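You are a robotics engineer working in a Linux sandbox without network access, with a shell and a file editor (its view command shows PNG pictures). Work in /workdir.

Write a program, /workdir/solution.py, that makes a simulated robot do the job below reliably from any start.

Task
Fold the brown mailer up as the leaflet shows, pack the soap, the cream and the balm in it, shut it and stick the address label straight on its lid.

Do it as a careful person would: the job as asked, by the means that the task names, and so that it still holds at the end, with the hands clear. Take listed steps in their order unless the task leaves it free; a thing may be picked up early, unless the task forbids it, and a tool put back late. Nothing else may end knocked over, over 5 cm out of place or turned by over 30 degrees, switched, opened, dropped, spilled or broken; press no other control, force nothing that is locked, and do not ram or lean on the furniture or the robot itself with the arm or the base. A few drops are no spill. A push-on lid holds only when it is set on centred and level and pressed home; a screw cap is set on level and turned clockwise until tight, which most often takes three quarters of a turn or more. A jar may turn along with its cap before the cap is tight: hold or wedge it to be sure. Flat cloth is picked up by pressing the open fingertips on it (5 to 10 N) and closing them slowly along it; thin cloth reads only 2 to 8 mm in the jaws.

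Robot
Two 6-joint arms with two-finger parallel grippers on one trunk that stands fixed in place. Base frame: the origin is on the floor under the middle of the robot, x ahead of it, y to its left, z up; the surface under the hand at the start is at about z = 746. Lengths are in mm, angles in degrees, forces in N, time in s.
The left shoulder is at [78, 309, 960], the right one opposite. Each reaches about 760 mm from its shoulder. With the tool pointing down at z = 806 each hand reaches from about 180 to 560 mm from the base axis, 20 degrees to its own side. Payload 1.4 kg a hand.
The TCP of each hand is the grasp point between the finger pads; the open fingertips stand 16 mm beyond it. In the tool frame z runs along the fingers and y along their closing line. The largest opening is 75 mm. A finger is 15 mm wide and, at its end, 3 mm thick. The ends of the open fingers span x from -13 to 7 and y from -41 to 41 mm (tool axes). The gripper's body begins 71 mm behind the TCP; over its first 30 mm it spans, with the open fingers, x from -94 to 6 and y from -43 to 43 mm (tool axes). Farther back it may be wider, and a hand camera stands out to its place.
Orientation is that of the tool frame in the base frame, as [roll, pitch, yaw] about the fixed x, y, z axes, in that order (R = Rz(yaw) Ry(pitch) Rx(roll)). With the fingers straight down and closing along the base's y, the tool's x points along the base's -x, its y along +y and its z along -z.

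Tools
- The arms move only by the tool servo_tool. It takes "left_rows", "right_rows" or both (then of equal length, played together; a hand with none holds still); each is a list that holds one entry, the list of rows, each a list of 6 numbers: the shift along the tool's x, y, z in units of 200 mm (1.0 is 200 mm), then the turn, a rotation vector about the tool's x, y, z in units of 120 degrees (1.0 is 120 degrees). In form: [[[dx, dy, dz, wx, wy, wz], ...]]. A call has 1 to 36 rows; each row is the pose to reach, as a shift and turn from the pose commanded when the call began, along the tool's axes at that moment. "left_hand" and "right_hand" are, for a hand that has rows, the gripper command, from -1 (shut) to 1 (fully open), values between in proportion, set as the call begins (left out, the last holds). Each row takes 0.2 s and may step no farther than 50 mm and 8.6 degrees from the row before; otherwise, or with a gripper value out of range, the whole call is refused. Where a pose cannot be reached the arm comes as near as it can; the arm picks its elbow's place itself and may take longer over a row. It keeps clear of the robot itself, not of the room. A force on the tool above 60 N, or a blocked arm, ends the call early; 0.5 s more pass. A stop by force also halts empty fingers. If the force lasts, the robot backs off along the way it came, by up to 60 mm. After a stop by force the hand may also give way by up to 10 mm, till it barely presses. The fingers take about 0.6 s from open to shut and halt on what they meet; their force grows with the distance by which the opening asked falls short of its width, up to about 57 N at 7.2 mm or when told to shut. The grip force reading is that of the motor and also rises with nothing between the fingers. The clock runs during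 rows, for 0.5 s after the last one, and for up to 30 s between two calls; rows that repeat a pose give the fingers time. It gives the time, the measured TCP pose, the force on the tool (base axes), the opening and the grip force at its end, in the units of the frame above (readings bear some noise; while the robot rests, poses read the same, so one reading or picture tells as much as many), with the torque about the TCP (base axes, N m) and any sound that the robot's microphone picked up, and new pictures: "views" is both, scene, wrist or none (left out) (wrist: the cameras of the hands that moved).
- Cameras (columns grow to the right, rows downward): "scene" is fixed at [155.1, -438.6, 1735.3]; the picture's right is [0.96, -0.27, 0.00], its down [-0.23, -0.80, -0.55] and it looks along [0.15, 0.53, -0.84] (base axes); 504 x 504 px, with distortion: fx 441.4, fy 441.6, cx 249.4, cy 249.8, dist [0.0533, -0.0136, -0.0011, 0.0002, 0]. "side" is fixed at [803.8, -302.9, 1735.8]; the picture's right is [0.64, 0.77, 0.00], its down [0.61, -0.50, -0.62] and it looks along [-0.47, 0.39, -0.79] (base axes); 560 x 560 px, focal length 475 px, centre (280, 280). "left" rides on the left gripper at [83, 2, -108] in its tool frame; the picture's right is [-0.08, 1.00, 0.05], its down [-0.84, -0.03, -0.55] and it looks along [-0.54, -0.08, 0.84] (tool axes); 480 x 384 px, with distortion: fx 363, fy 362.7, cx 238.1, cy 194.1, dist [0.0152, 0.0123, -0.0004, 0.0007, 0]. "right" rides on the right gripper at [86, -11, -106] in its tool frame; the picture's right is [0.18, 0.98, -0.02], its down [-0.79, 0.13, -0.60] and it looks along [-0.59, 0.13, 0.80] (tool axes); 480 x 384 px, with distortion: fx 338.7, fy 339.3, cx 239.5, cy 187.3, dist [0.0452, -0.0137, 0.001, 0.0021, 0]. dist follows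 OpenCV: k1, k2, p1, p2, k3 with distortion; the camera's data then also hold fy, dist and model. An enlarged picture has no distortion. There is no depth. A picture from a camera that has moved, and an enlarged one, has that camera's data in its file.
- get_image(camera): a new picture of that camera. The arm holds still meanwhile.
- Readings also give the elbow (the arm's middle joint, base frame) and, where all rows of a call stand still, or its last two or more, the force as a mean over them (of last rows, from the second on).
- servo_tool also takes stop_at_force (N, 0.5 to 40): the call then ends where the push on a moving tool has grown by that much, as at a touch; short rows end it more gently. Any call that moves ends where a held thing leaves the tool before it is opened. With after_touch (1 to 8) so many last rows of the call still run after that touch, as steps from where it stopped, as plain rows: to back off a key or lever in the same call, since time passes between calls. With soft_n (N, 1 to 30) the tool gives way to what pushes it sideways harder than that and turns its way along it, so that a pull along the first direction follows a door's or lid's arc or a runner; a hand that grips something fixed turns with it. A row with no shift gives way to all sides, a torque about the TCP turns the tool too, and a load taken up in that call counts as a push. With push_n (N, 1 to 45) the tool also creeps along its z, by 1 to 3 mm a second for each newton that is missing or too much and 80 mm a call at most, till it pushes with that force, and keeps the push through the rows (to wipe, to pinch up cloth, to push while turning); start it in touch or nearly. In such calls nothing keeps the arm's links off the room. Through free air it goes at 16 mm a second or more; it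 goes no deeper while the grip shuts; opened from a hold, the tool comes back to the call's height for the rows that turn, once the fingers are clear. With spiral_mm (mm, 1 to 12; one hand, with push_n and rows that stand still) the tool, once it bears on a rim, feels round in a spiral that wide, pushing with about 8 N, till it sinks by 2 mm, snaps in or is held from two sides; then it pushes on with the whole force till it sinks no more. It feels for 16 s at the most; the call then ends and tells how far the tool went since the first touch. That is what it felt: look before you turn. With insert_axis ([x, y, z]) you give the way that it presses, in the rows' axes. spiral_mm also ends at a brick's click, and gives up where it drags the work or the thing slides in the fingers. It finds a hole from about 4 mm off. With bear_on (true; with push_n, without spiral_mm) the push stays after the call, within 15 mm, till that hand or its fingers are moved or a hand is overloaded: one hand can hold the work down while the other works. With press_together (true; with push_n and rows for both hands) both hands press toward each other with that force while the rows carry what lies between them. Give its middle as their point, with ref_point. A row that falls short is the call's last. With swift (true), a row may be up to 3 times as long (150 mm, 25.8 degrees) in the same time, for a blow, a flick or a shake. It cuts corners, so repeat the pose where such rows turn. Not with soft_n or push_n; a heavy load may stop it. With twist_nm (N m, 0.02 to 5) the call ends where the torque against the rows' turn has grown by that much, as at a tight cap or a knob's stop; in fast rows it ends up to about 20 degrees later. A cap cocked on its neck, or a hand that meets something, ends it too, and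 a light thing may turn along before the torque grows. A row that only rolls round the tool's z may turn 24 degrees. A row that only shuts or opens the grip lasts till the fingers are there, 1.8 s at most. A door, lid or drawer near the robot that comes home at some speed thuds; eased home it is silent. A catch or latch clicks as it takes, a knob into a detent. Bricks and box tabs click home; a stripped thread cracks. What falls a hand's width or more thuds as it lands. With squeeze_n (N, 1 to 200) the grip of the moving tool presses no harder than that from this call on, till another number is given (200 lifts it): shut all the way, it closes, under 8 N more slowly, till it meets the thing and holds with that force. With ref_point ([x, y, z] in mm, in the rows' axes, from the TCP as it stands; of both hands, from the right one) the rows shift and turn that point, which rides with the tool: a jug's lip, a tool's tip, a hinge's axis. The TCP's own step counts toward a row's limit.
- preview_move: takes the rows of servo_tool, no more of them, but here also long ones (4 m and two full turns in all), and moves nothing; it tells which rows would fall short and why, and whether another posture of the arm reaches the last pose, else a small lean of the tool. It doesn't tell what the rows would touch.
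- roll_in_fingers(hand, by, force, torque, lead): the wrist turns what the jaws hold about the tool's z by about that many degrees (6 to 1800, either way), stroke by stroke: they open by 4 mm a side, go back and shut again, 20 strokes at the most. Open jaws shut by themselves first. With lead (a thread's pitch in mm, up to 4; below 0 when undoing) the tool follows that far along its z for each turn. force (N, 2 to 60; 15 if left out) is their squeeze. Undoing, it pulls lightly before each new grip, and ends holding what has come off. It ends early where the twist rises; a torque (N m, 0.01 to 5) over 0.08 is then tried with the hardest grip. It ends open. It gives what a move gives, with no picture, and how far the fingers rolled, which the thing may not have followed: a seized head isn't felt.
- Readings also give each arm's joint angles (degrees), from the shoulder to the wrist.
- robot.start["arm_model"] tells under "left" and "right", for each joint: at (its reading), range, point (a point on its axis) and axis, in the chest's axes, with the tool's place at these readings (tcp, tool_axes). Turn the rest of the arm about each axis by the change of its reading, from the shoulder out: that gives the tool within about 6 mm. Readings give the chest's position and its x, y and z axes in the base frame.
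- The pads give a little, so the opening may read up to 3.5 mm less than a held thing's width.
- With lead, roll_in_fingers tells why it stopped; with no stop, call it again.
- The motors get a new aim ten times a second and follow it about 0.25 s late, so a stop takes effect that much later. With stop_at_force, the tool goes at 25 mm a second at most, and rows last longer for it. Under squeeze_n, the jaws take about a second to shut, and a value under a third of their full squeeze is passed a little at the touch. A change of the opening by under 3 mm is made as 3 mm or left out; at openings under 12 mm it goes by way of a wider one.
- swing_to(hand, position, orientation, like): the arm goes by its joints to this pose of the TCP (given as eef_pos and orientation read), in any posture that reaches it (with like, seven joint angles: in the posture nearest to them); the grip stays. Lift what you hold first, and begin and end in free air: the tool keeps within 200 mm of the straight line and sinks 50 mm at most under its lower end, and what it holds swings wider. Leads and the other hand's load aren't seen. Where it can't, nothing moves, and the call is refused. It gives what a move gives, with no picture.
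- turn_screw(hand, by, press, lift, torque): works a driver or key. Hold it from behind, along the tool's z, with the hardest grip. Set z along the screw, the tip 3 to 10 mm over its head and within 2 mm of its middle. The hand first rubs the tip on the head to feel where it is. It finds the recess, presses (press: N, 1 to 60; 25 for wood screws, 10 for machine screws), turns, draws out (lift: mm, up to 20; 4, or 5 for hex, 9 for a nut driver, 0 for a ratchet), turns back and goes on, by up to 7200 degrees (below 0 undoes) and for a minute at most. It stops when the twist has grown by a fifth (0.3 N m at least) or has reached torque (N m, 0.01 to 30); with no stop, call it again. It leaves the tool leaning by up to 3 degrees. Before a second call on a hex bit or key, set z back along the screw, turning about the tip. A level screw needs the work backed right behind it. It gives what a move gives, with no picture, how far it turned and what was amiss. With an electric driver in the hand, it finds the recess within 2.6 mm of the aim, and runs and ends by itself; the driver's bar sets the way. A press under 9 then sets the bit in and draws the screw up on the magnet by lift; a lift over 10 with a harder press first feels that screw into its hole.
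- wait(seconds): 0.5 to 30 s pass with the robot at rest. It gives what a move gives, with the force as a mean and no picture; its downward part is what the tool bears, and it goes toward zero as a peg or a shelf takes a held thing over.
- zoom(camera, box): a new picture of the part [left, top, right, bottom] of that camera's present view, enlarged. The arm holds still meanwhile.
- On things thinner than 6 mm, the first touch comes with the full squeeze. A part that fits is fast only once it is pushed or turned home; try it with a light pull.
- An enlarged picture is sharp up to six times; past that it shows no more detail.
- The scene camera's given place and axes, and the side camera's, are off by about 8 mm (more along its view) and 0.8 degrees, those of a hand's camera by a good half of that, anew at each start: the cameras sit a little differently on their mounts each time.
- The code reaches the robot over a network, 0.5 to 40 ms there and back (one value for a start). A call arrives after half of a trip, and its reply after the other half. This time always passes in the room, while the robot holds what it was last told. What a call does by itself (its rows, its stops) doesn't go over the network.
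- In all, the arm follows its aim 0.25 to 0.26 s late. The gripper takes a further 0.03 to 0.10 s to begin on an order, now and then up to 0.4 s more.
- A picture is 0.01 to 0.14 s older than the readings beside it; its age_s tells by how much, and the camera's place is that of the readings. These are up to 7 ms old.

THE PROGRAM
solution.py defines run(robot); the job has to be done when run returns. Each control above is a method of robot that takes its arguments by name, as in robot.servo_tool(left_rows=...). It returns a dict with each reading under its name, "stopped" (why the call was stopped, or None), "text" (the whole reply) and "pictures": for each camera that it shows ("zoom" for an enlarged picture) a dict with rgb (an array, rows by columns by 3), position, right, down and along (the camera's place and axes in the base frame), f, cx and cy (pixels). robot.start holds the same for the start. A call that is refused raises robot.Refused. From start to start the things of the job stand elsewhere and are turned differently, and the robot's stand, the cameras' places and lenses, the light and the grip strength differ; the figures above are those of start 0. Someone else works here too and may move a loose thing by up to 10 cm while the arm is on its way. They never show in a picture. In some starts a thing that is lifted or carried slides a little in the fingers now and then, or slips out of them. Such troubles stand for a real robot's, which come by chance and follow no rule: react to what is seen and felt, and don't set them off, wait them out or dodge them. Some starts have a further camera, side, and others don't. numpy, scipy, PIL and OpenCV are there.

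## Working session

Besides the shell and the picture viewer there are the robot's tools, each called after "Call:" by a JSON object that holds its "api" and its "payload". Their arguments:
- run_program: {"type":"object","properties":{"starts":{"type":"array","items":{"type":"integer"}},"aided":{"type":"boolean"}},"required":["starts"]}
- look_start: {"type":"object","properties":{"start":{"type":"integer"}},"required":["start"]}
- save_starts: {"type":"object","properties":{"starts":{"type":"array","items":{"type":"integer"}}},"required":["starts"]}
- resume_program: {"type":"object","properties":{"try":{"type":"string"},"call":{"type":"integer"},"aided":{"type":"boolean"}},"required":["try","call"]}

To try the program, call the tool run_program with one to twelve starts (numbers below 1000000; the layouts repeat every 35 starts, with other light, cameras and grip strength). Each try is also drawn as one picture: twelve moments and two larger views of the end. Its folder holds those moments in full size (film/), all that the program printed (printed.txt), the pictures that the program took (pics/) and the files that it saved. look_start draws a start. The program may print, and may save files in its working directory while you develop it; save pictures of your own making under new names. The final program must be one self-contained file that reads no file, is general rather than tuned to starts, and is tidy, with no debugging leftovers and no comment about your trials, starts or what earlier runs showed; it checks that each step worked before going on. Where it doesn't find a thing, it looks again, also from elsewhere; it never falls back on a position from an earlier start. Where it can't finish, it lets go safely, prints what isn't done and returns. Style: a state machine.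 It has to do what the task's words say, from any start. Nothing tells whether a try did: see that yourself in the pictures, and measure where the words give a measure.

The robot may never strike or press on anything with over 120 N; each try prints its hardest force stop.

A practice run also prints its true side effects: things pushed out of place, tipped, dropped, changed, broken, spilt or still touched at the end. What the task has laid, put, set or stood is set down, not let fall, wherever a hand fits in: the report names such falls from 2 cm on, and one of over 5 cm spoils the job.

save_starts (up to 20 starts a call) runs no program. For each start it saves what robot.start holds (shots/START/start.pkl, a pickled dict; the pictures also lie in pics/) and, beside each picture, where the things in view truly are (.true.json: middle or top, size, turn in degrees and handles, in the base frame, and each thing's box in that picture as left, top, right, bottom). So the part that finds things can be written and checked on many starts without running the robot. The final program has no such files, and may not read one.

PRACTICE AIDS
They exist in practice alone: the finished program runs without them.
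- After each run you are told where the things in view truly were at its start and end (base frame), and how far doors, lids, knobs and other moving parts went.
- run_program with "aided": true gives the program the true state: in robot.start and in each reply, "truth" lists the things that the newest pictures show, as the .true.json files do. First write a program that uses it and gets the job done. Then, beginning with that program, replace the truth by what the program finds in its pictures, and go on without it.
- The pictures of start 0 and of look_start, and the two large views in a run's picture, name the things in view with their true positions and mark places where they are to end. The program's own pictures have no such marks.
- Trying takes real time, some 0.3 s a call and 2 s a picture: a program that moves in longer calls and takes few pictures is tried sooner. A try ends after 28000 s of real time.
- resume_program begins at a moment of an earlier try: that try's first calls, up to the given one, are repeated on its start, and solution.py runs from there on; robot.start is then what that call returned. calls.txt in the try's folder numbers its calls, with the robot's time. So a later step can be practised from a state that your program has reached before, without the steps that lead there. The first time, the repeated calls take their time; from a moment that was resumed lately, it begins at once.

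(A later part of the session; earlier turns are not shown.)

```bash
cd /workdir && cat src/c_rig.py src/d_plan.py
```

```text
from b_card import *  # DEV


# ---------------------------------------------------------------- the arms
# The work frame has the base's axes, with z = 0 on the table top.

TIP = vec(0, 0, 16)
FRICTION = vec(0.15, 0.39, 0.18, 0.14, 0.24, 0.23)
BACKLASH = 0.13
STIFFNESS = vec(78, 78, 74, 14, 14, 11)
# Errors of an arm: joint zeros, joint scales, sag of the wrist, stand, camera mount.
ERROR_MEAN = np.r_[0, 0.6, 0.4, 0, 0, 0, -0.2, 0, -0.4, 0, -0.2, 0, 0.4, 0.1, 0.2, 0.13,
                   0, 0, 0, 0, -0.9, 0, np.zeros(6)]
ERROR_SIGMA = np.r_[1.2, 1.2, 1.2, 2.5, 2.5, 2.5, 0.3, 0.8, 0.6, 0.7, 0.5, 0.2, 0.3, 0.3, 0.1, 0.1,
                    20, 20, 12, 0.4, 0.5, 1.0, 5, 4, 5, 0.4, 0.4, 0.4]
# Half the thickness of the shut fingers along the tool's z.
FINGER_Z, FINGER_HALF = vec(-63, -53, -12, 16), vec(23.3, 23.3, 6.3, 1.9)


class Failure(Exception):
    """A step that cannot be finished."""


def tool_pose(tip, pointing, front):
    """Tool pose with the fingertips at tip, the fingers along pointing and the camera toward front."""
    z = unit(np.asarray(pointing, float))
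    y = unit(np.cross(z, front))
    return tip_pose(tip, np.c_[np.cross(y, z), y, z])


def tip_pose(tip, r):
    return frame(r, np.asarray(tip, float) - r @ TIP)


def shifted(t, d):
    return frame(t[:3, :3], t[:3, 3] + d)


def reading(reply, hand):
    turn = Rotation.from_euler("xyz", reply[hand + "_orientation"], degrees=True)
    return frame(turn.as_matrix(), reply[hand + "_eef_pos"])


class Arm:
    """One arm: what it reads, what it was last told, and where its tool truly is."""

    def __init__(self, start, hand, table):
        self.hand, self.chain = hand, Chain(start, hand)
        self.stand = frame(p=(0, 0, -table))
        self.errors = ERROR_MEAN.copy()
        self.aim = reading(start, hand)
        self.mount = inv(self.aim) @ View(start["pictures"][hand]).pose
        self.way, self.push = np.zeros(6), np.zeros(3)
        self.sights, self.outline = [], None
        self.q, self.slack = self.chain.at, 0.0
        self.read(start)
        self.wanted = self.q

    def read(self, reply):
        seed = np.array(reply[self.hand + "_joint angles"], float)[JOINTS]
        q = self.chain.solve(reading(reply, self.hand), seed)[0]
        self.slack = np.clip(self.slack + (q[0] - self.q[0]) / BACKLASH, -1, 1)
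        self.q = q
        self.opening = reply[self.hand + "_grip_width"]
        self.force = np.array(reply.get(self.hand + "_mean force", reply[self.hand + "_contact_force"]), float)

    def true_pose(self, q, slack, errors=None):
        e = self.errors if errors is None else errors
        tool, points, axes = self.chain.links(q)
        load = (np.cross(apply(tool, vec(-44, 0, -115)) - points[3:5], -0.011 * EZ) * axes[3:5]).sum(1)
        dq = e[:6] + e[6:12] * (q - vec(20, 50, 70, 45, 90, 0)) / 100
        dq[0] -= BACKLASH * slack
        dq[3:5] += e[12:14] * load + e[14:16] * np.tanh(load / 0.1)
        return self.foot(e) @ self.chain.links(q + dq)[0]

    def foot(self, errors):
        """The robot's base frame in the work frame, as this arm finds it."""
        root = self.chain.points[0]
        return self.stand @ frame(rotvec(errors[19:22]), errors[16:19] + root) @ frame(p=-root)

    @property
    def pose(self):
        return self.true_pose(self.q, self.slack)

    @property
    def tip(self):
        return apply(self.pose, TIP)

    @property
    def goal(self):
        return self.true_pose(self.wanted, self.way[0])

    def eye(self, errors=None):
        e = self.errors if errors is None else errors
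        return self.mount @ frame(rotvec(e[25:28]), e[22:25])

    def posture(self, poses):
        """Nearly exact joint readings for many true tool poses, and the places of the arm's joints."""
        foot = self.foot(self.errors)
        q, joints = self.chain.posture(inv(foot) @ np.asarray(poses))
        return q - self.errors[:6], apply(foot, joints)

    def poses(self, postures):
        return self.foot(self.errors) @ self.chain.links(postures + self.errors[:6])[0]

    def lead(self, q, push):
        """How far the joints' commands have to lie ahead for the fingertips to exert this push."""
        tool, points, axes = self.chain.links(q)
        tip = tool[..., None, :3, :3] @ TIP + tool[..., None, :3, 3]
        return np.degrees(np.cross(axes, tip - points) @ push / 1000 / STIFFNESS)

    def lag(self, pose=None):
        """The further push that would bring the fingertips to where they are wanted."""
        leads = np.stack([self.lead(self.q, axis) for axis in np.eye(3)], 1)
        wanted = self.wanted if pose is None else self.joints(pose, self.slack)
        return np.linalg.lstsq(leads / FRICTION[:, None], (wanted - self.q) / FRICTION, rcond=None)[0]

    def joints(self, pose, slack=0.0):
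        exact = self.posture(pose)[0]
        q = np.clip(exact, self.chain.low, self.chain.high)
        for _ in range(2):
            q = q + wrap(exact - self.posture(self.true_pose(q, slack))[0])
        return q

    def rows(self, path, pushes):
        """Rows for true tool poses, led so that the soft joints overcome their friction and exert the pushes."""
        aims = [self.aim]
        for pose, push in zip(path, pushes):
            q = self.joints(pose, self.way[0])
            if self.chain.margin(q) < -3:
                raise Failure(f"the {self.hand} hand cannot reach its next pose")
            way = np.clip(self.way + (q - self.wanted) / 0.12, -1, 1)
            q[0] += BACKLASH * (way[0] - self.way[0])
            self.wanted, self.way = q, way
            self.push = np.array(push, float)
            lead = FRICTION * way + self.lead(q, self.push)
            aim = self.chain.links(np.clip(q + lead, self.chain.low + 1, self.chain.high - 1))[0]
            step = gap(aims[-1], aim)
            excess = max(np.linalg.norm(step[:3]) / 49.5, np.linalg.norm(step[3:]) / 8.5)
            aims.append(aim if excess <= 1 else blend(aims[-1], aim, 1 / excess))
        back, self.aim = inv(aims.pop(0)), aims[-1]
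        return [[float(v) for v in np.r_[d[:3, 3] / 200, logrot(d[:3, :3]) / 120]] for d in (back @ a for a in aims)]

    def restart(self):
        self.aim, self.wanted, self.way = self.chain.links(self.q)[0], self.q, np.zeros(6)
        self.push = np.zeros(3)

    def view(self, picture):
        """The hand camera's picture, with its true pose and with the fingers masked."""
        view = View(picture)
        view.pose = self.pose @ self.eye()
        for s in (1, -1):
            for rim in ([(7, 16), (-7, 16), (7, -12), (-34, -12)], [(7, -12), (-34, -12), (7, -66), (-96, -50)]):
                corners = [(x, s * (self.opening / 2 + k * np.interp(z - 13 * (z < -20), FINGER_Z, FINGER_HALF)), z)
                           for x, z in rim for k in (0, 1)] + [(7, s * (self.opening / 2 + 23.3), -53)] * (rim[0][1] < 0)
                hull = cv2.convexHull(np.round(view.project(np.array(corners), self.eye())).astype(np.int32))
                cv2.fillConvexPoly(view.free, hull, 0)
        body = [(x, y, z) for x in (7, -96) for y in (-62, 62) for z in (-60, -80)]
        cv2.fillConvexPoly(view.free, cv2.convexHull(view.project(np.array(body), self.eye()).astype(np.int32)), 0)
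        view.free = cv2.erode(view.free, np.ones((7, 7) if self.outline else (31, 31)))
        return view

    def trace_fingers(self, views):
        """Find the outline of the shut fingers in pictures with different backgrounds."""
        view = views[0]
        light = cv2.GaussianBlur(np.median([v.layers[..., 0] for v in views], axis=0), (0, 0), 0.8)
        z = np.r_[np.arange(12, -10, -2.0), np.arange(-16, -48, -3.0)]
        half = np.interp(z, FINGER_Z, FINGER_HALF)
        places = np.vstack([np.c_[0 * z + 6.3, s * half, z] for s in (1, -1)] + [[6.1, 0, 15.6]] * 6)
        outward = np.vstack([np.tile(s * EY, (len(z), 1)) for s in (1, -1)] + [unit(EX + EZ)] * 6)
        px = view.project(places, self.mount)
        across = unit(view.project(places + outward, self.mount) - px)
        shifts = np.stack(np.meshgrid(np.arange(-30, 31), np.arange(-30, 31)), -1).reshape(-1, 1, 2)
        contrast = sample(light, px + shifts + 2 * across) - sample(light, px + shifts - 2 * across)
        px = px + shifts[np.argmax(contrast.sum(1))]
        offsets = np.arange(-9, 9.1, 0.5)
        rise = np.gradient(np.exp(sample(light, px[:, None] + offsets[:, None] * across[:, None])), axis=1)
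        offset, _ = peaks(offsets, rise / rise.max(), 8)
        self.outline = (view, places, across, px + offset[:, None] * across)

    def calibrate(self):
        """Fit the arm's errors to the camera poses that were measured against the blank."""
        def residual(e):
            parts = [root @ gap(seen, inv(place) @ self.true_pose(q, slack, e) @ self.eye(e))
                     for q, slack, place, seen, root in self.sights]
            if self.outline:
                view, places, across, found = self.outline
                parts.append(((view.project(places, self.eye(e)) - found) * across).sum(1) / 3)
            return np.concatenate(parts + [(e - ERROR_MEAN) / ERROR_SIGMA])

        count = 6 * len(self.sights)
        for _ in range(2):
            r = residual(self.errors)
            jac = np.stack([(residual(self.errors + d) - r) / 0.01 for d in 0.01 * np.eye(len(ERROR_MEAN))], 1)
            w = np.ones(len(r))
            for _ in range(8):
                step = -np.linalg.solve(jac.T @ (jac * w[:, None]), jac.T @ (w * r))
                misfit = ((r + jac @ step)[:count].reshape(-1, 6) ** 2).mean(1)
                w[:count] = np.repeat(1 / (1 + misfit / 3), 6)
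            self.errors = self.errors + step
        return misfit


def steps_between(a, b, shift, turn):
    d = gap(a, b)
    return max(1, math.ceil(np.linalg.norm(d[:3]) / shift), math.ceil(np.linalg.norm(d[3:]) / turn))


def through(start, poses, speed):
    """Row poses along straight lines through the given poses, at about speed mm/s."""
    path = []
    for a, b in zip([start] + list(poses), poses):
        n = steps_between(a, b, min(0.2 * speed, 42), 7.0)
        at_tip = frame(p=TIP)
        path += [blend(a @ at_tip, b @ at_tip, (i + 1) / n) @ inv(at_tip) for i in range(n)]
    return path


class Rig:
    """Both arms and the cameras, moved and read in the work frame."""

    def __init__(self, robot):
        self.robot = robot
        start = robot.start
        self.table = start["chest position"][2] - 210
        self.arms = {h: Arm(start, h, self.table) for h in HANDS}
        self.fixed = {c: View(p) for c, p in start["pictures"].items() if c not in HANDS}
        for view in self.fixed.values():
            view.pose = shifted(view.pose, -self.table * EZ)
        self.heard = ""

    def call(self, tool, **args):
        reply = getattr(self.robot, tool)(**args)
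        if "left_eef_pos" in reply:
            for arm in self.arms.values():
                arm.read(reply)
        self.heard += " ".join(str(v) for k, v in reply.items() if "sound" in k or "heard" in k)
        trace(self, tool, args, reply)  # TRACE
        return reply

    def play(self, paths, grips=None, pushes=None, **options):
        """Run row poses for one or both hands, with a push of the fingertips for each row."""
        count = max(len(p) for p in paths.values())
        paths = {h: p + p[-1:] * (count - len(p)) for h, p in paths.items()}
        pushes = {h: list((pushes or {}).get(h, [np.zeros(3)])) for h in paths}
        pushes = {h: p + p[-1:] * (count - len(p)) for h, p in pushes.items()}
        first = 0
        for _ in range(count // 36 + 6):
            part = slice(first, min(first + 36, count))
            args = {h + "_rows": [self.arms[h].rows(p[part], pushes[h][part])] for h, p in paths.items()}
            for h, width in (grips or {}).items():
                args[h + "_hand"] = float(np.clip(width / 37.5 - 1, -1, 1))
            reply = self.call("servo_tool", **args, **options)
            stopped = reply["stopped"] or ""
            if "left the tool" in stopped and len(paths) == 1:
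                # Card that springs away from the fingers counts as lost; whoever carries checks the grip.
                row = re.search(r"row (\d+)", stopped)
                first = min(first + int(row[1]), part.stop) - 1 if row else part.stop - 1
                self.arms[next(iter(paths))].restart()
                continue
            if stopped or any("out of reach" in key for key in reply):
                for h in paths:
                    self.settle(h, reply)
                break
            for h in paths:
                if abs(self.arms[h].way[0]) == 1:
                    self.arms[h].slack = self.arms[h].way[0]
            first = part.stop
            if first == count:
                return
        raise Failure(f"a move of the {' and '.join(paths)} hand ended early")

    def settle(self, hand, reply):
        """After a call that ended early, command the hand to where it is."""
        self.arms[hand].restart()
        try:
            self.call("swing_to", hand=hand, position=list(reply[hand + "_eef_pos"]),
                      orientation=list(reply[hand + "_orientation"]))
        except self.robot.Refused:
            pass

    def line(self, hand, poses, speed=100, grip=None, push=(0, 0, 0), **options):
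        path = through(self.arms[hand].goal, poses, speed)
        self.play({hand: path}, None if grip is None else {hand: grip}, {hand: [vec(*push)]}, **options)

    def press(self, hand, push, rows=3):
        arm = self.arms[hand]
        self.play({hand: [arm.goal] * rows}, None, {hand: np.linspace(arm.push, push, rows + 1)[1:]})

    def grip(self, hand, width, rows=3, **options):
        self.play({hand: [self.arms[hand].goal] * rows}, {hand: width}, **options)

    def sweep(self, hand, a, b):
        """Row poses from a to b: the fingertips go straight while the wrist turns the way its joints allow."""
        arm = self.arms[hand]
        qa, qb = arm.joints(a), arm.joints(b)
        pa, pb = apply(a, TIP), apply(b, TIP)
        n = steps_between(a, b, 40, 7.0)
        for _ in range(30):
            path = [tip_pose(pa + s * (pb - pa), arm.true_pose(qa + s * (qb - qa), 0.0)[:3, :3])
                    for s in np.arange(1, n + 1) / n]
            if arm.chain.margin(arm.posture(path)[0]).min() < 1:
                path = [arm.true_pose(qa + s * (qb - qa), 0.0) for s in np.arange(1, n + 1) / n]
            if all(steps_between(p, q, 44, 7.6) == 1 for p, q in zip([a] + path, path)):
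                break
            n += 1 + n // 10
        return path

    def picture(self, camera):
        picture = self.call("get_image", camera=camera)["pictures"][camera]
        if camera in HANDS:
            return self.arms[camera].view(picture)
        view = View(picture)
        view.pose = self.fixed[camera].pose
        return view

    def close_up(self, camera, points):
        """An enlarged picture from a fixed camera that takes in these points."""
        whole = self.fixed[camera]
        px = whole.project(points, whole.pose)
        size = np.array(whole.rgb.shape[1::-1])
        half = np.clip(0.5 * np.ptp(px, axis=0).max() + 6, size.min() / 12, size.min() / 2)
        middle = np.clip(0.5 * (px.min(0) + px.max(0)), half, size - half)
        box = [int(round(v)) for v in np.r_[middle - half, middle + half]]
        view = View(self.call("zoom", camera=camera, box=box)["pictures"]["zoom"])
        view.pose = whole.pose
        return view
from c_rig import *  # DEV


# ---------------------------------------------------------------- room to move

def hand_spheres(opening):
    """Spheres (x, y, z, radius) in tool axes that fill the gripper and its camera."""
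    spheres = []
    for z in (14.5, 11.5, 8.5, 5.5, 2, -2, -7, -13, -21, -31, -42, -53):
        r = np.interp(z, FINGER_Z, FINGER_HALF) / 2
        back = np.interp(z, (-53, -46, -33, 16), (-95, -73, -53, -6))
        for x in np.linspace(6.5 - r, back + 1.3 * r, 2 + int((6.5 - back) / (8 + 2 * r))):
            spheres += [(x, s * (opening / 2 + r), z, r + 0.5) for s in (1, -1)]
    reach = max(39, opening / 2 + 24) - 11
    spheres += [(x, y, -74, 14) for x in np.linspace(-4, -85, 4) for y in np.linspace(-reach, reach, 4)]
    spheres += [(-44, 0, z, 30) for z in (-105, -135)] + [(-80, 0, -98, 17), (84, 0, -120, 21)]
    spheres += [(x, 0, -120, 9) for x in (-5, 15, 35, 55)]
    return np.array(spheres, float)


LINK_BLEND = np.array([np.eye(5)[i] * (1 - s) + np.eye(5)[i + 1] * s for i in (0, 1) for s in np.arange(0, 1, 0.2)]
                      + list(np.eye(5)[2:]))
LINK_RADII = vec(48, 38, 38, 38, 48, 52, 42, 38, 38, 38, 44, 40, 48)


def body_spheres(arm, poses, opening=0.0):
    """Centres (pose, sphere, 3) and radii of the whole arm at these tool poses, and its joints' margins."""
    poses = np.asarray(poses)
    q, joints = arm.posture(poses)
    hand = hand_spheres(opening)
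    centres = hand[:, :3] @ np.swapaxes(poses[..., :3, :3], -1, -2) + poses[..., None, :3, 3]
    return np.concatenate([centres, LINK_BLEND @ joints], -2), np.r_[hand[:, 3], LINK_RADII], arm.chain.margin(q)


def box_distance(points, place, half):
    d = np.abs(apply(inv(place), points)) - half
    return np.linalg.norm(np.maximum(d, 0), axis=-1) + np.minimum(d.max(-1), 0)


def plate_gap(arm, q, opening, push=np.zeros(3)):
    """Room left before the robot would refuse these postures as too near its own mounting plate."""
    tools = arm.chain.links(q + arm.lead(q, push))[0]
    hand = hand_spheres(opening)
    hand = np.vstack([hand[hand[:, 3] > 6], (-44, 0, -175, 38)])
    centres = hand[:, :3] @ np.swapaxes(tools[..., :3, :3], -1, -2) + tools[..., None, :3, 3]
    plate = frame(p=arm.chain.points[0] * vec(1, 0, 1) - 80 * EZ)
    return (box_distance(centres, plate, vec(126, 430, 36)) - hand[:, 3]).min(-1)


def sphere_gap(a, ra, b, rb):
    """Least gap between two sets of spheres; leading axes broadcast."""
    a, b = a.astype(np.float32), b.astype(np.float32)
    d2 = (a * a).sum(-1)[..., :, None] + (b * b).sum(-1)[..., None, :] - 2 * a @ np.swapaxes(b, -1, -2)
    return (np.sqrt(np.maximum(d2, 0)) - (ra[:, None] + rb).astype(np.float32)).min((-1, -2))


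def card_distance(points, place, angles, skip=()):
    """Distance of points from the mailer's panels."""
    best = np.full(points.shape[:-1], 90.0)
    for name, t in folded(angles).items():
        if name not in skip:
            p = apply(inv(place @ t), points)
            above = np.maximum(np.abs(p[..., 2] - MID) - MID, 0)
            near = above < best
            beside = PANELS[name].outside(p[near][:, :2])
            best[near] = np.minimum(best[near], np.where(above[near] > 0, np.hypot(above[near], np.maximum(beside, 0)),
                                                         np.maximum(beside, -6)))
    return best


# How far (mm) a degree of each joint moves the hand.
LEVER = vec(8, 8, 7, 4.5, 3.5, 2)


def joint_line(a, b):
    return np.linspace(a, b, 2 + int(np.linalg.norm((b - a) * LEVER) / 7))[1:]


def search_way(start, goal, free):
    """Corners of a free way in joint space, found by growing a tree from each end."""
    random = np.random.default_rng(0)
    trees = [[(start, None)], [(goal, None)]]

    def grow(tree, aim):
        i = int(np.argmin([np.linalg.norm((aim - q) * LEVER) for q, _ in tree]))
        line = joint_line(tree[i][0], aim)
        count = 0
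        for first in range(0, len(line), 12):
            if count == first:
                count += int(np.cumprod(free(line[first:first + 12])).sum())
        if count > 2 or count == len(line):
            tree.append((line[-1 if count == len(line) else count - 2], i))
        return count == len(line)

    def branch(tree, i):
        return [] if i is None else [tree[i][0]] + branch(tree, tree[i][1])

    for turn in range(1500):
        near, far = trees[turn % 2], trees[1 - turn % 2]
        aim = near[random.integers(len(near))][0] + random.normal(size=6) * random.choice((20, 50, 110)) / LEVER
        if grow(near, aim) and grow(far, aim):
            way = branch(trees[0], -1)[::-1] + branch(trees[1], -1)[1:]
            short = [0]
            while short[-1] < len(way) - 1:
                short.append(next(k for k in range(len(way) - 1, short[-1], -1)
                                  if k == short[-1] + 1 or free(joint_line(way[short[-1]], way[k])).all()))
            return [way[k] for k in short]
    return None


def leaning(heading, tilt, spin):
    """Tool axes with the wrist leant by tilt toward heading and the camera toward about spin (degrees)."""
    return rot(rot(EZ, heading) @ EY, tilt) @ rot(EZ, spin + 180) @ DOWN


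def all_leanings():
    turns = []
    for tilt in range(0, 101, 11):
        count = max(1, round(32 * math.sin(math.radians(tilt))))
        turns += [leaning(360 * i / count, tilt, spin) for i in range(count) for spin in range(0, 360, 18)]
    return np.array(turns)


LEANINGS = all_leanings()
STANCES = np.array([leaning(spin, tilt, spin) for spin in range(0, 360, 10) for tilt in range(-30, 31, 10)])


def poses_at(points, turns, spot=TIP):
    """Tool poses with these axes that bring the tool's spot to the points."""
    poses = np.tile(np.eye(4), (len(turns), 1, 1))
    poses[:, :3, :3], poses[:, :3, 3] = turns, points - turns @ spot
    return poses


def turn_between(a, b):
    """Angles (degrees) between each of the axes a and each of the axes b."""
    return np.degrees(np.arccos(np.clip((a.reshape(-1, 9) @ b.reshape(-1, 9).T - 1) / 2, -1, 1)))
```

```bash
cd /workdir && cat src/e_survey.py src/f_moves.py src/z_dev.py
```

```text
from d_plan import *  # DEV


# ---------------------------------------------------------------- the bench

def other(hand):
    return HANDS[1 - HANDS.index(hand)]


class Bench:
    """What is known of the table, and the moves that any step may use."""

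    def __init__(self, robot):
        self.rig = Rig(robot)
        self.arms = self.rig.arms
        self.place = None
        self.angles = {}
        self.obstacles = {}

    def boxes(self):
        """Place and half sizes of all that the hands keep clear of, the robot's own plate included."""
        left, right = (apply(arm.foot(arm.errors), arm.chain.points[0]) for arm in self.arms.values())
        x, y, z = (left + right) / 2
        turn = math.degrees(math.atan2(right[0] - left[0], left[1] - right[1]))
        return [(placed(x, y, turn, z - 74), vec(112, 424, 30)), *self.obstacles.values()]

    def room(self, hand, poses, opening=0.0, floor=0.0, card=True):
        """Per pose, the least room (mm) to the table, the things on it, the other arm and the joints' ends."""
        centres, radii, margin = body_spheres(self.arms[hand], poses, opening)
        mate = self.arms[other(hand)]
        theirs, their_radii, _ = body_spheres(mate, mate.pose, mate.opening)
        free = centres[..., 2] - floor
        for place, half in self.boxes():
            free = np.minimum(free, box_distance(centres, place, half))
        if card and self.place is not None:
            free = np.minimum(free, card_distance(centres, self.place, self.angles))
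        return np.min([(free - radii).min(-1), 6 * margin, sphere_gap(centres, radii, theirs, their_radii) - 10,
                       plate_gap(self.arms[hand], self.arms[hand].posture(poses)[0], opening)], 0)

    def route(self, hand, target, opening):
        """Row poses through free air to the target; it goes over or round what is in the way."""
        arm = self.arms[hand]
        start = arm.goal
        ends = np.minimum(12.0, self.room(hand, [start, target], opening) - 1.5)

        def spare(poses):
            away = np.array([np.linalg.norm(poses[:, :3, 3] - p[:3, 3], axis=1) for p in (start, target)])
            need = np.minimum(12.0, np.min(ends[:, None] + 0.1 * np.maximum(away - 60, 0), 0))
            return self.room(hand, poses, opening) - need

        for height, back in ((0, 0), (50, 0), (100, 0), (0, 70), (160, 0), (130, 70), (220, 0), (200, 100), (280, 0)):
            exits = [p @ frame(p=(0, 0, -back)) for p in (start, target)]
            over = [shifted(p, EZ * max(0, height - apply(p, TIP)[2])) for p in exits]
            stops = [start, *(self.within_reach(hand, p) for p in (exits[0], *over, exits[1])), target]
            path = [p for a, b in zip(stops, stops[1:]) if np.abs(gap(a, b)).max() > 0.05
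                    for p in self.rig.sweep(hand, a, b)] or [target]
            fine = np.array([blend(a, b, s) for a, b in zip([start] + path, path) for s in (0.25, 0.5, 0.75, 1)])
            if spare(fine).min() >= 0:
                return path
        corners = search_way(*arm.posture([start, target])[0], lambda q: spare(arm.poses(q)) >= 0)
        note("search", hand, corners is not None and len(corners), ends)  # TRACE
        if corners is None:
            raise Failure(f"there is no free way for the {hand} hand")
        path = [start]
        for a, b in zip(corners, corners[1:]):
            leg = arm.poses(joint_line(a, b))
            for pose, after in zip(leg, leg[1:]):
                if steps_between(path[-1], after, 40, 7) > 1:
                    path.append(pose)
            path += [leg[-1]] * 2
        return path[1:-2] + [target]

    def within_reach(self, hand, pose):
        arm = self.arms[hand]
        for _ in range(6):
            q = arm.posture(pose)[0]
            if q[2] > 0:
                break
            pose = shifted(pose, 25 * unit((apply(arm.stand, arm.chain.points[0]) - pose[:3, 3]) * vec(1, 1, 0)))
        if arm.chain.margin(q) > 3:
            return pose
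        return arm.true_pose(np.clip(q, arm.chain.low + 3, arm.chain.high - 3), 0.0)

    def go(self, hand, target, grip=None, then=(), speed=60):
        """Travel to the target, then on along straight lines through the poses in then."""
        path = self.route(hand, target, max(self.arms[hand].opening, grip or 0))
        if then:
            path += [target] + through(target, then, speed)
        self.rig.play({hand: path}, None if grip is None else {hand: grip})

    def rest_pose(self, hand):
        return self.arms[hand].true_pose(vec(-35, -8, 112, 68, 90, 0), 0.0)

    def park(self, *hands):
        self.rig.play({h: self.route(h, self.rest_pose(h), self.arms[h].opening) for h in hands},
                      {h: 0 for h in hands})

    def find_blank(self):
        """Place the flat blank by the fixed cameras, and those cameras by the blank."""
        found = {}
        for camera in self.rig.fixed:
            view = self.rig.picture(camera)
            ahead = placed(400, 0, 0)
            place, _ = search_blank(view, inv(ahead) @ view.pose, (200, 300), np.arange(-180, 180, 3), 5)
            place = ahead @ place
            view = self.rig.close_up(camera, apply(place, cut_edges({})[0] * 1.08))
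            place = place @ search_blank(view, inv(place) @ view.pose, (24, 24), np.arange(-4, 4.1), 2)[0]
            seen, _, good, share = fit_camera(view, inv(place) @ view.pose, {}, [25, 25, 15, 1, 1, 2],
                                              [6, 4, 3, 2, 1.5, 1.2])
            note("blank", camera, good, share, place[:2, 3])  # TRACE
            if good > 130 and share > 0.35:
                found[camera] = (good, place, seen)
        if not found:
            return False
        self.place = max(found.values(), key=lambda f: f[0])[1]
        for camera, (_, _, seen) in found.items():
            self.rig.fixed[camera].pose = self.place @ seen
        self.trusted = list(found)
        return True

    def sight_blank(self, hand, view, wide):
        """Measure the hand camera's pose against the flat blank and keep it for the arm's calibration."""
        arm = self.arms[hand]
        pose = inv(self.place) @ view.pose
        if wide:
            pose = inv(search_blank(view, pose, (70, 70), np.arange(-10.5, 10.6, 1.5), 3)[0]) @ pose
        seen, info, good, share = fit_camera(view, pose, {}, [30, 30, 30, 5, 5, 5], [8, 6, 4, 3, 2, 1.5, 1.2])
        note("sight", hand, good, share, gap(inv(self.place) @ arm.pose, seen @ inv(arm.eye())))  # TRACE
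        if good < 60 or share < 0.62:
            return not wide and self.sight_blank(hand, view, True)
        spread = 3 * np.linalg.inv(info + 1e-6 * np.eye(6)) + np.diag([0.3] * 3 + [0.05] * 3) ** 2
        arm.sights.append((arm.q, arm.slack, self.place, seen, np.linalg.cholesky(np.linalg.inv(spread)).T))
        return True

    def calibrate(self, hand):
        """Look at the blank from many sides, to learn where this hand truly is."""
        arm, s = self.arms[hand], SIGN[hand]
        views = []
        for x, y, z, heading, tilt, spin in (
                (-20, 90, 190, 0, 0, 180), (0, 110, 140, 90, 20, 120), (30, 130, 100, 90, 10, 75),
                (60, 120, 80, 80, 40, 170), (-30, 150, 80, 90, 50, 215), (-20, 60, 90, 100, 40, 270),
                (-50, 0, 110, 180, 35, 260), (20, -40, 120, 0, 0, 225), (-60, -70, 100, 270, 15, 170),
                (-60, 40, 90, 190, 40, 90), (110, 60, 110, 180, 25, 100), (60, 40, 100, 20, 20, 165),
                (-80, 80, 75, 0, 15, 190)):
            tip = self.place[:3, 3] + vec(x, s * y, z)
            options = [tip_pose(tip, leaning(s * heading, tilt * k, s * (180 + (spin - 180) * k)))
                       for k in (1, 0.85, 0.7, 0.5, 0.3)] + [tip_pose(tip, leaning(s * 150, 25, s * 170))]
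            usable = np.flatnonzero(self.room(hand, options) > 20)
            if not len(usable):
                continue
            self.go(hand, options[usable[0]])
            views.append(self.rig.picture(hand))
            if len(views) in (3, 8):
                arm.trace_fingers(views)
            if self.sight_blank(hand, views[-1], len(arm.sights) < 5):
                misfit = arm.calibrate()
        if len(arm.sights) < 6 or np.median(misfit) > 4:
            raise Failure(f"the {hand} hand's camera does not make out the blank")
        note("calibrated", hand, misfit, arm.errors)  # TRACE
from e_survey import *  # DEV


# ---------------------------------------------------------------- planned moves

class Stop:
    """A place for the fingertips, on a face with this normal, while the mailer has these angles."""

    def __init__(self, point, normal, angles, skip=(), lean=180):
        self.point, self.normal, self.angles, self.skip, self.lean = point, normal, angles, skip, lean

    def poses(self, turns, spot=TIP):
        reach = np.abs(self.normal @ turns) @ vec(6.1, 1.9, 0)
        return poses_at(self.point + reach[:, None] * self.normal, turns, spot)


def fork(rim, way, opening, tilt, lean=0.0, out=0.0, up=0.0, depth=0.0):
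    """Tool pose astride an edge, which lies so deep on the outer finger's pad. At tilt 90 the fingers
    run along the panel; way tells on which side the camera is."""
    r = rot(EX, -tilt) @ rot(EY, lean) @ leaning(0, 0, 180 if way > 0 else 0)
    return rim @ frame(r, vec(0, out, up) - r @ vec(0, way * opening / 2, TIP[2] - depth))


class Mover(Bench):
    """Moves whose hand orientation is chosen by the room there is."""

    def strain(self, hand, poses, angles, opening=0.0, skip=(), mate=True, push=np.zeros(3)):
        """Per pose: 0 with ample room, 1 where the arm just touches something or a joint is at its end."""
        arm, poses = self.arms[hand], np.asarray(poses)
        q = arm.posture(poses)[0]
        cost = np.maximum((18 - arm.chain.margin(q)) / 14, (34 - q[:, 2]) / 22)
        cost = np.maximum(cost, (16 - plate_gap(arm, q, opening, push)) / 13)
        near = np.flatnonzero(cost < 1)
        cost[cost >= 1] += 3
        if not len(near):
            return cost
        centres, radii, _ = body_spheres(arm, poses[near], opening)
        want = np.full(len(radii), 20.0)
        spheres = hand_spheres(opening)
        want[:len(spheres)] = np.clip(0.2 * np.hypot(spheres[:, 0], spheres[:, 2] - TIP[2]), 0, 20)
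        free = centres[..., 2].copy()
        low = free - radii < 250
        lying = [n for n, t in folded(angles).items() if t[2, 2] > 0.999 and t[2, 3] < 1]
        free[low] = np.minimum(free[low], card_distance(centres[low], self.place, angles, lying + list(skip)))
        for place, half in self.boxes():
            free = np.minimum(free, box_distance(centres, place, half) - 4)
        lack = ((want - free + radii) / (want + 2.5)).max(-1)
        if mate:
            theirs = self.arms[other(hand)]
            there, their_radii, _ = body_spheres(theirs, theirs.goal, theirs.opening)
            big, bigger = radii > 3, their_radii > 3
            apart = sphere_gap(centres[:, big], radii[big], there[bigger], their_radii[bigger])
            lack = np.maximum(lack, (40 - apart) / 26)
        cost[near] = np.maximum(cost[near], lack)
        return np.maximum(cost, 0)

    def plan(self, hand, stops, liking=None, opening=0.0, spot=TIP, turns=None, mate=True):
        """One tool pose per stop, with much room and little turning from one to the next."""
        turns = self.place[:3, :3] @ (LEANINGS if turns is None else turns)
        extra = np.zeros(len(turns)) if liking is None else liking(turns)
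        trail, total = [], None
        for stop in stops:
            poses = stop.poses(turns, spot)
            strain = self.strain(hand, poses, stop.angles, opening, stop.skip, mate)
            good = np.flatnonzero((strain < 1.4) & (-turns[:, 2, 2] >= math.cos(math.radians(stop.lean))))
            if not len(good):
                note("no room at", len(trail), strain.min(), self.strain(hand, poses, stop.angles, opening, stop.skip, False).min())  # TRACE
                raise Failure(f"the {hand} hand has no room for its move")
            q = self.arms[hand].posture(poses[good])[0]
            cost, before = 2 * strain[good] ** 2 / (1.5 - strain[good]) + extra[good], None
            if trail:
                turn = turn_between(turns[good], trail[-1][0][:, :3, :3])
                step = turn / 150 + (turn / 50) ** 2 + 1e3 * (turn > 36)
                step += total + 1e3 * (np.abs(q[:, None, 5] - trail[-1][1][:, 5]) > 70)
                before = step.argmin(1)
                cost = cost + step.min(1)
            total = cost
            trail.append((poses[good], q, before, strain[good]))
        if total.min() > 1e3:
            raise Failure(f"the {hand} hand has no room for its move")
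        i, path, worst = total.argmin(), [], []
        for poses, _, before, strain in trail[::-1]:
            path.append(poses[i])
            worst.append(strain[i])  # TRACE
            i = None if before is None else before[i]
        note("plan", hand, [lean_of(inv(self.place) @ p) for p in path[::-1]], np.array(worst[::-1]))  # TRACE
        return path[::-1]

    def choose(self, hand, options, stages, mate=True, skip=()):
        """The option whose poses have most room. Each stage is (pose of an option, angles, opening)."""
        strains = np.array([self.strain(hand, [pose(*o) for _, o in options], angles, opening, skip, mate)
                            for pose, angles, opening in stages])
        worst = strains.max(0)
        best = np.argmin(worst ** 2 + 0.2 * strains.mean(0) + 5 * (worst >= 1) + [cost for cost, _ in options])
        note("choose", hand, options[best][1], strains[:, best])  # TRACE
        if worst[best] >= 0.8: k = stages[strains[:, best].argmax()]; "MOCK" in globals() and draw(self, {hand: k[0](*options[best][1])}, k[1], {hand: k[2]}); note(why(self, hand, k[0](*options[best][1]), k[1], k[2], skip))  # TRACE
        if worst[best] >= 1.3:
            raise Failure(f"the {hand} hand has no room for its move")
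        return options[best][1]

    def panel(self, name, angles=None):
        return self.place @ folded(self.angles if angles is None else angles)[name]

    def face(self, panel, point, angles=None):
        """Where a point of a panel lies, and the normal of the panel's inner face."""
        t = self.panel(panel, angles)
        return apply(t, point), t[:3, 2]

    def rim(self, panel, point, heading, angles=None):
        """A frame on a panel's edge: x along the edge, y outward, z off the inner face."""
        return self.panel(panel, angles) @ placed(*point, heading - 90)

    def shape(self, changes):
        return {**self.angles, **changes}

    def hold(self, hand, u, v, force, shapes=(), opening=0.0):
        """Press the mailer on the table, clear of the shapes that it is to take. Open fingers keep it from turning."""
        if abs(v) > WIDTH:
            self.angles.update({f"{hand} {part}": 0.0 for part in ("outer", "top", "inner")})
        stop = Stop(apply(self.place, (u, v, THICK)), EZ, self.angles)
        turns = self.place[:3, :3] @ (STANCES if opening else LEANINGS[LEANINGS[:, 2, 2] < -0.7])
        poses = stop.poses(turns)
        strain = np.max([self.strain(hand, poses, self.shape(a), opening, (), False, -force * EZ)
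                         for a in shapes or [{}]], 0)
        centres, radii, _ = body_spheres(self.arms[hand], poses, opening)
        across = (radii - SIGN[hand] * (apply(inv(self.place), centres)[..., 1] - v)).max(1)
        cost = 3 * strain ** 2 + across / 60 + 2 * (1 + turns[:, 2, 2])
        pose = poses[cost.argmin()]
        note("hold", hand, lean_of(inv(self.place) @ pose), strain[cost.argmin()])  # TRACE
        if strain[cost.argmin()] >= 1.3:
            raise Failure(f"the {hand} hand has no room to hold the mailer")
        raised = math.sin(math.radians(self.angles.get("bottom", 0))) * max(u + DEPTH, 0)
        self.go(hand, shifted(pose, (20 + raised) * EZ), opening, [pose], 40)
        self.rig.press(hand, -force * EZ)

    def lift_off(self, hand, height=25):
        self.rig.press(hand, np.zeros(3), 2)
        self.rig.line(hand, [shifted(self.arms[hand].goal, height * EZ)], 60)

    def shove(self, hand, poses, pushes, speed=60, grip=None):
        """Go through the poses while the fingertips exert the push that belongs to each."""
        arm = self.arms[hand]
        if DEV.get("step") and len(poses) > 2: return [(self.shove(hand, [p], [f], speed, grip), st(self, "step", hand, DEV["step"](arm))) for p, f in zip(poses, pushes)]  # TRACE
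        path, forces = [arm.goal], [arm.push]
        for pose, push in zip(poses, pushes):
            leg = through(path[-1], [pose], speed)
            path += leg
            forces += list(np.linspace(forces[-1], push, len(leg) + 1)[1:])
        self.rig.play({hand: path[1:]}, None if grip is None else {hand: grip}, {hand: forces[1:]})

    def guide(self, hand, poses, pushes, speed=40, extra=np.zeros(3)):
        """Shove through the poses one by one, and add to the pushes what it takes to keep up."""
        for pose, push in zip(poses, pushes):
            self.shove(hand, [pose], [push + extra], speed)
            extra = np.clip(extra + 0.6 * self.arms[hand].lag(), -2.5, 2.5)
            st(self, "guide %s" % extra, hand)  # TRACE
        return extra

# ---------------------------------------------------------------- development only
import pickle, base64, zlib, time, traceback
np.set_printoptions(precision=1, suppress=True, linewidth=250)
DEV = dict(calls=0, log=[], notes=[], truth=None, clock=0)
def note(*a):
    DEV['notes'].append('[%d %.0fs] ' % (DEV['calls'], DEV['clock']) + ' '.join('%.2f' % x if isinstance(x, float) else str(x) for x in a))
def trace(rig, tool, args, reply):
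    DEV['calls'] += 1
    DEV['clock'] = reply.get('clock', DEV['clock'])
    if 'truth' in reply: DEV['truth'] = reply['truth']
    odd = {k: v for k, v in reply.items() if v and not any(w in k for w in ('text', 'clock', 'stops so', 'stopped in', '_eef', '_orient', 'force', '_torque', '_grip', 'joint', 'elbow', 'chest', 'truth', 'pictures'))}
    if odd and tool not in ('zoom',): note('!!', odd)
    job = DEV.get('job')
    DEV['log'].append(dict(n=DEV['calls'], tool=tool, reply=reply, pose={h: a.pose for h, a in rig.arms.items()}, goal={h: a.goal for h, a in rig.arms.items()},
        aim={h: a.aim for h, a in rig.arms.items()}, eye={h: a.eye() for h, a in rig.arms.items()}, q={h: (a.q, a.slack, a.opening) for h, a in rig.arms.items()}, fixed={c: v.pose for c, v in rig.fixed.items()},
        place=getattr(job, 'place', None), angles=dict(getattr(job, 'angles', {})), wall=time.time()))
def tr(*names):
    out = []
    for t in DEV['truth'] or []:
        n = t['name'].replace('brown mailer ', '').replace(' wall', '').replace('left ', 'L').replace('right ', 'R')
        if 'now' in t and 'mailer' in t['name'] and (abs(t['now'] - DEV.setdefault('last', {}).get(n, 0)) > 1.5 or n in names):
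            out.append('%s=%.0f' % (n, t['now'])); DEV['last'][n] = t['now']
        if n == 'brown mailer':
            b = 'box%s yaw%.0f tilt%s' % ([int(v) for v in t['centre']], t['yaw'] + 90, t['tilt'])
            if b != DEV.get('lastbox'): out.append(b)
            DEV['lastbox'] = b
    return 'TRUE ' + ' '.join(sorted(out))
def lean_of(p):
    z = -p[:3, 2]; heading = math.degrees(math.atan2(z[1], z[0])); tilt = math.degrees(math.acos(np.clip(z[2], -1, 1)))
    x = rot(rot(EZ, heading) @ EY, -tilt) @ p[:3, 0]
    return '%.0f/%.0f/%.0f' % (heading, tilt, math.degrees(math.atan2(x[1], x[0])))
def true_angles():
    return {t['name'][13:].replace(' wall', '').replace('lid wing', 'wing').replace('tuck flap', 'tuck').replace('lid tuck', 'tuck'): t['now'] for t in DEV['truth'] or [] if 'now' in t and 'mailer' in t['name']}
def true_place(job):
    for t in DEV['truth'] or []:
        if t['name'] == 'brown mailer': return placed(371, -33, 0) @ inv(placed(376, -38, -1)) @ placed(*t['centre'][:2], t['yaw'] + 90)
def st(job, tag, h, spot=TIP):
    a = job.arms[h]; m = inv(job.place)
    note(tag, h[0], 'at', apply(m @ a.pose, spot), 'err', apply(m @ a.pose, spot) - apply(m @ a.goal, spot), 'F', a.force, 'w', a.opening, tr())
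def _freeze(o):
    if isinstance(o, View):
        return ('@View', {k: (v.shape if k == 'rgb' else v) for k, v in o.__dict__.items() if k not in ('layers', 'free')})
    if isinstance(o, dict): return {k: _freeze(v) for k, v in o.items()}
    if isinstance(o, (list, tuple)): return type(o)(_freeze(v) for v in o)
    if globals().get(type(o).__name__) is type(o) and hasattr(o, '__dict__'):
        return ('@' + type(o).__name__, {k: _freeze(v) for k, v in o.__dict__.items() if k != 'robot'})
    return o
def _thaw(o):
    if isinstance(o, tuple) and len(o) == 2 and isinstance(o[0], str) and o[0][0] == '@':
        c = globals()[o[0][1:]]; x = c.__new__(c); x.__dict__.update({k: _thaw(v) for k, v in o[1].items()})
        if c is View: x.rgb = np.zeros(x.rgb, np.uint8)
        return x
    if isinstance(o, dict): return {k: _thaw(v) for k, v in o.items()}
    if isinstance(o, (list, tuple)): return type(o)(_thaw(v) for v in o)
    return o
def checkpoint(job, name):
    pickle.dump((DEV['calls'], _freeze(job.__dict__)), open('ck_%d.pkl' % DEV['calls'], 'wb'))
    note('== CHECKPOINT', name, tr())
def revive(cls, robot):
    if not CHECKPOINT:
        job = cls(robot)
    else:
        DEV['calls'], d = pickle.loads(zlib.decompress(base64.b64decode(CHECKPOINT)))
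        job = cls.__new__(cls); job.__dict__.update(_thaw(d)); job.rig.robot = robot; job.arms = job.rig.arms
    DEV['job'] = job
    for a in job.arms.values(): a.__dict__.setdefault('push', np.zeros(3))
    job.obstacles.pop('stand', None)
    return job
def snap(job, size=190, cams=('scene', 'side'), at=(30, 0, 40)):
    for c in cams:
        if c in job.rig.fixed: job.rig.close_up(c, apply(job.place, np.array(at) + size * np.r_[np.eye(3)[:2], -np.eye(3)[:2]]))
def run(robot):
    t = time.time()
    import signal
    def bark(*a): raise RuntimeError('watchdog')
    signal.signal(signal.SIGVTALRM, bark); signal.setitimer(signal.ITIMER_VIRTUAL, 120 if "MOCK" in globals() else 900, 5)
    signal.signal(signal.SIGALRM, bark); signal.setitimer(signal.ITIMER_REAL, 3600, 5)
    try:
        main(robot)
    except Exception:
        note(" | ".join(l.strip() for l in traceback.format_exc().split("\n") if l.strip(" ~^") and "File" not in l)[-420:])
    note('wall %.0f cpu %.0f' % (time.time() - t, time.process_time()))
    open('notes.txt', 'w').write('\n'.join(DEV['notes']) + '\n')
    pickle.dump(DEV['log'], open('log.pkl', 'wb'))
def true_obstacles(job, n=31):
    T = {'goods': ((484, 365, -88), (55, 130, 26)), 'feeder': ((399, -394, -81), (60, 59, 76)), 'leaflet': ((740, -40, 0), (50, 200, 200))}
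    job.obstacles = {k: (placed(*p), vec(*h)) for k, (p, h) in T.items()}
def true_look(job):
    job.rig.call('wait', seconds=0.5)
    if DEV['truth'] is None: return
    job.angles.update(true_angles())
    t = [t for t in DEV['truth'] if t['name'] == 'brown mailer'][0]
    job.angles['bottom'] = t['tilt']
    if t['tilt'] < 3:
        p = true_place(job); d = gap(job.place, p)
        if np.abs(d[:2]).max() > 1.4 or abs(d[5]) > 1.2: job.place = p
        note('look', d[[0, 1, 5]], tr())
def draw(job, poses=None, angles=None, openings=None, name='/workdir/view/d.png', k=1.0):
    out = []; m = inv(job.place); angles = job.angles if angles is None else angles
    for ax in (np.array([[0, -1, 0], [-1, 0, 0]]), np.array([[0, -1, 0], [0, 0, -1]]), np.array([[-1, 0, 0], [0, 0, -1]])):
        im = np.full((420, 460, 3), 255, np.uint8); c = vec(230, 210 if ax[1, 0] else 390)
        P = lambda p: np.round(k * np.asarray(p) @ ax.T + c).astype(np.int32)
        for h, col in zip(HANDS, ((0, 0, 220), (220, 90, 0))):
            a = job.arms[h]; ce, ra, _ = body_spheres(a, (poses or {}).get(h, a.goal), (openings or {}).get(h, a.opening))
            for p, r in zip(P(apply(m, ce)), ra): cv2.circle(im, tuple(map(int, p)), max(1, int(k * r)), col, 1)
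        for n, t in folded(angles).items(): cv2.polylines(im, [P(apply(t, np.c_[PANELS[n].outline, np.full(len(PANELS[n].outline), MID)]))], True, (0, 90, 0), 2)
        for pl, half in job.boxes():
            cv2.polylines(im, [cv2.convexHull(P(apply(m @ pl, np.array([(x, y, z) for x in (1, -1) for y in (1, -1) for z in (1, -1)]) * half)))], True, (120, 120, 120), 1)
        out.append(im)
    cv2.imwrite(name, np.hstack(out))
def why(job, hand, pose, angles, opening=0.0, skip=()):
    arm = job.arms[hand]; q = arm.posture(pose)[0]; c, r, m = body_spheres(arm, pose, opening)
    t = job.arms[other(hand)]; tc, tr_, _ = body_spheres(t, t.goal, t.opening); big = r > 3
    card = {n: (card_distance(c[big], job.place, angles, [k for k in PANELS if k != n]) - r[big]).min() for n in PANELS if n not in skip}
    n = min(card, key=card.get)
    box = [int((box_distance(c, *b) - r).min()) for b in job.boxes()]
    return 'q%s margin %.0f plate %.0f table %.0f mate %.0f %s %.0f boxes %s' % (q.round().astype(int), m, plate_gap(arm, q, opening), (c[big, 2] - r[big]).min(), sphere_gap(c, r, tc, tr_), n, card[n], box)
```

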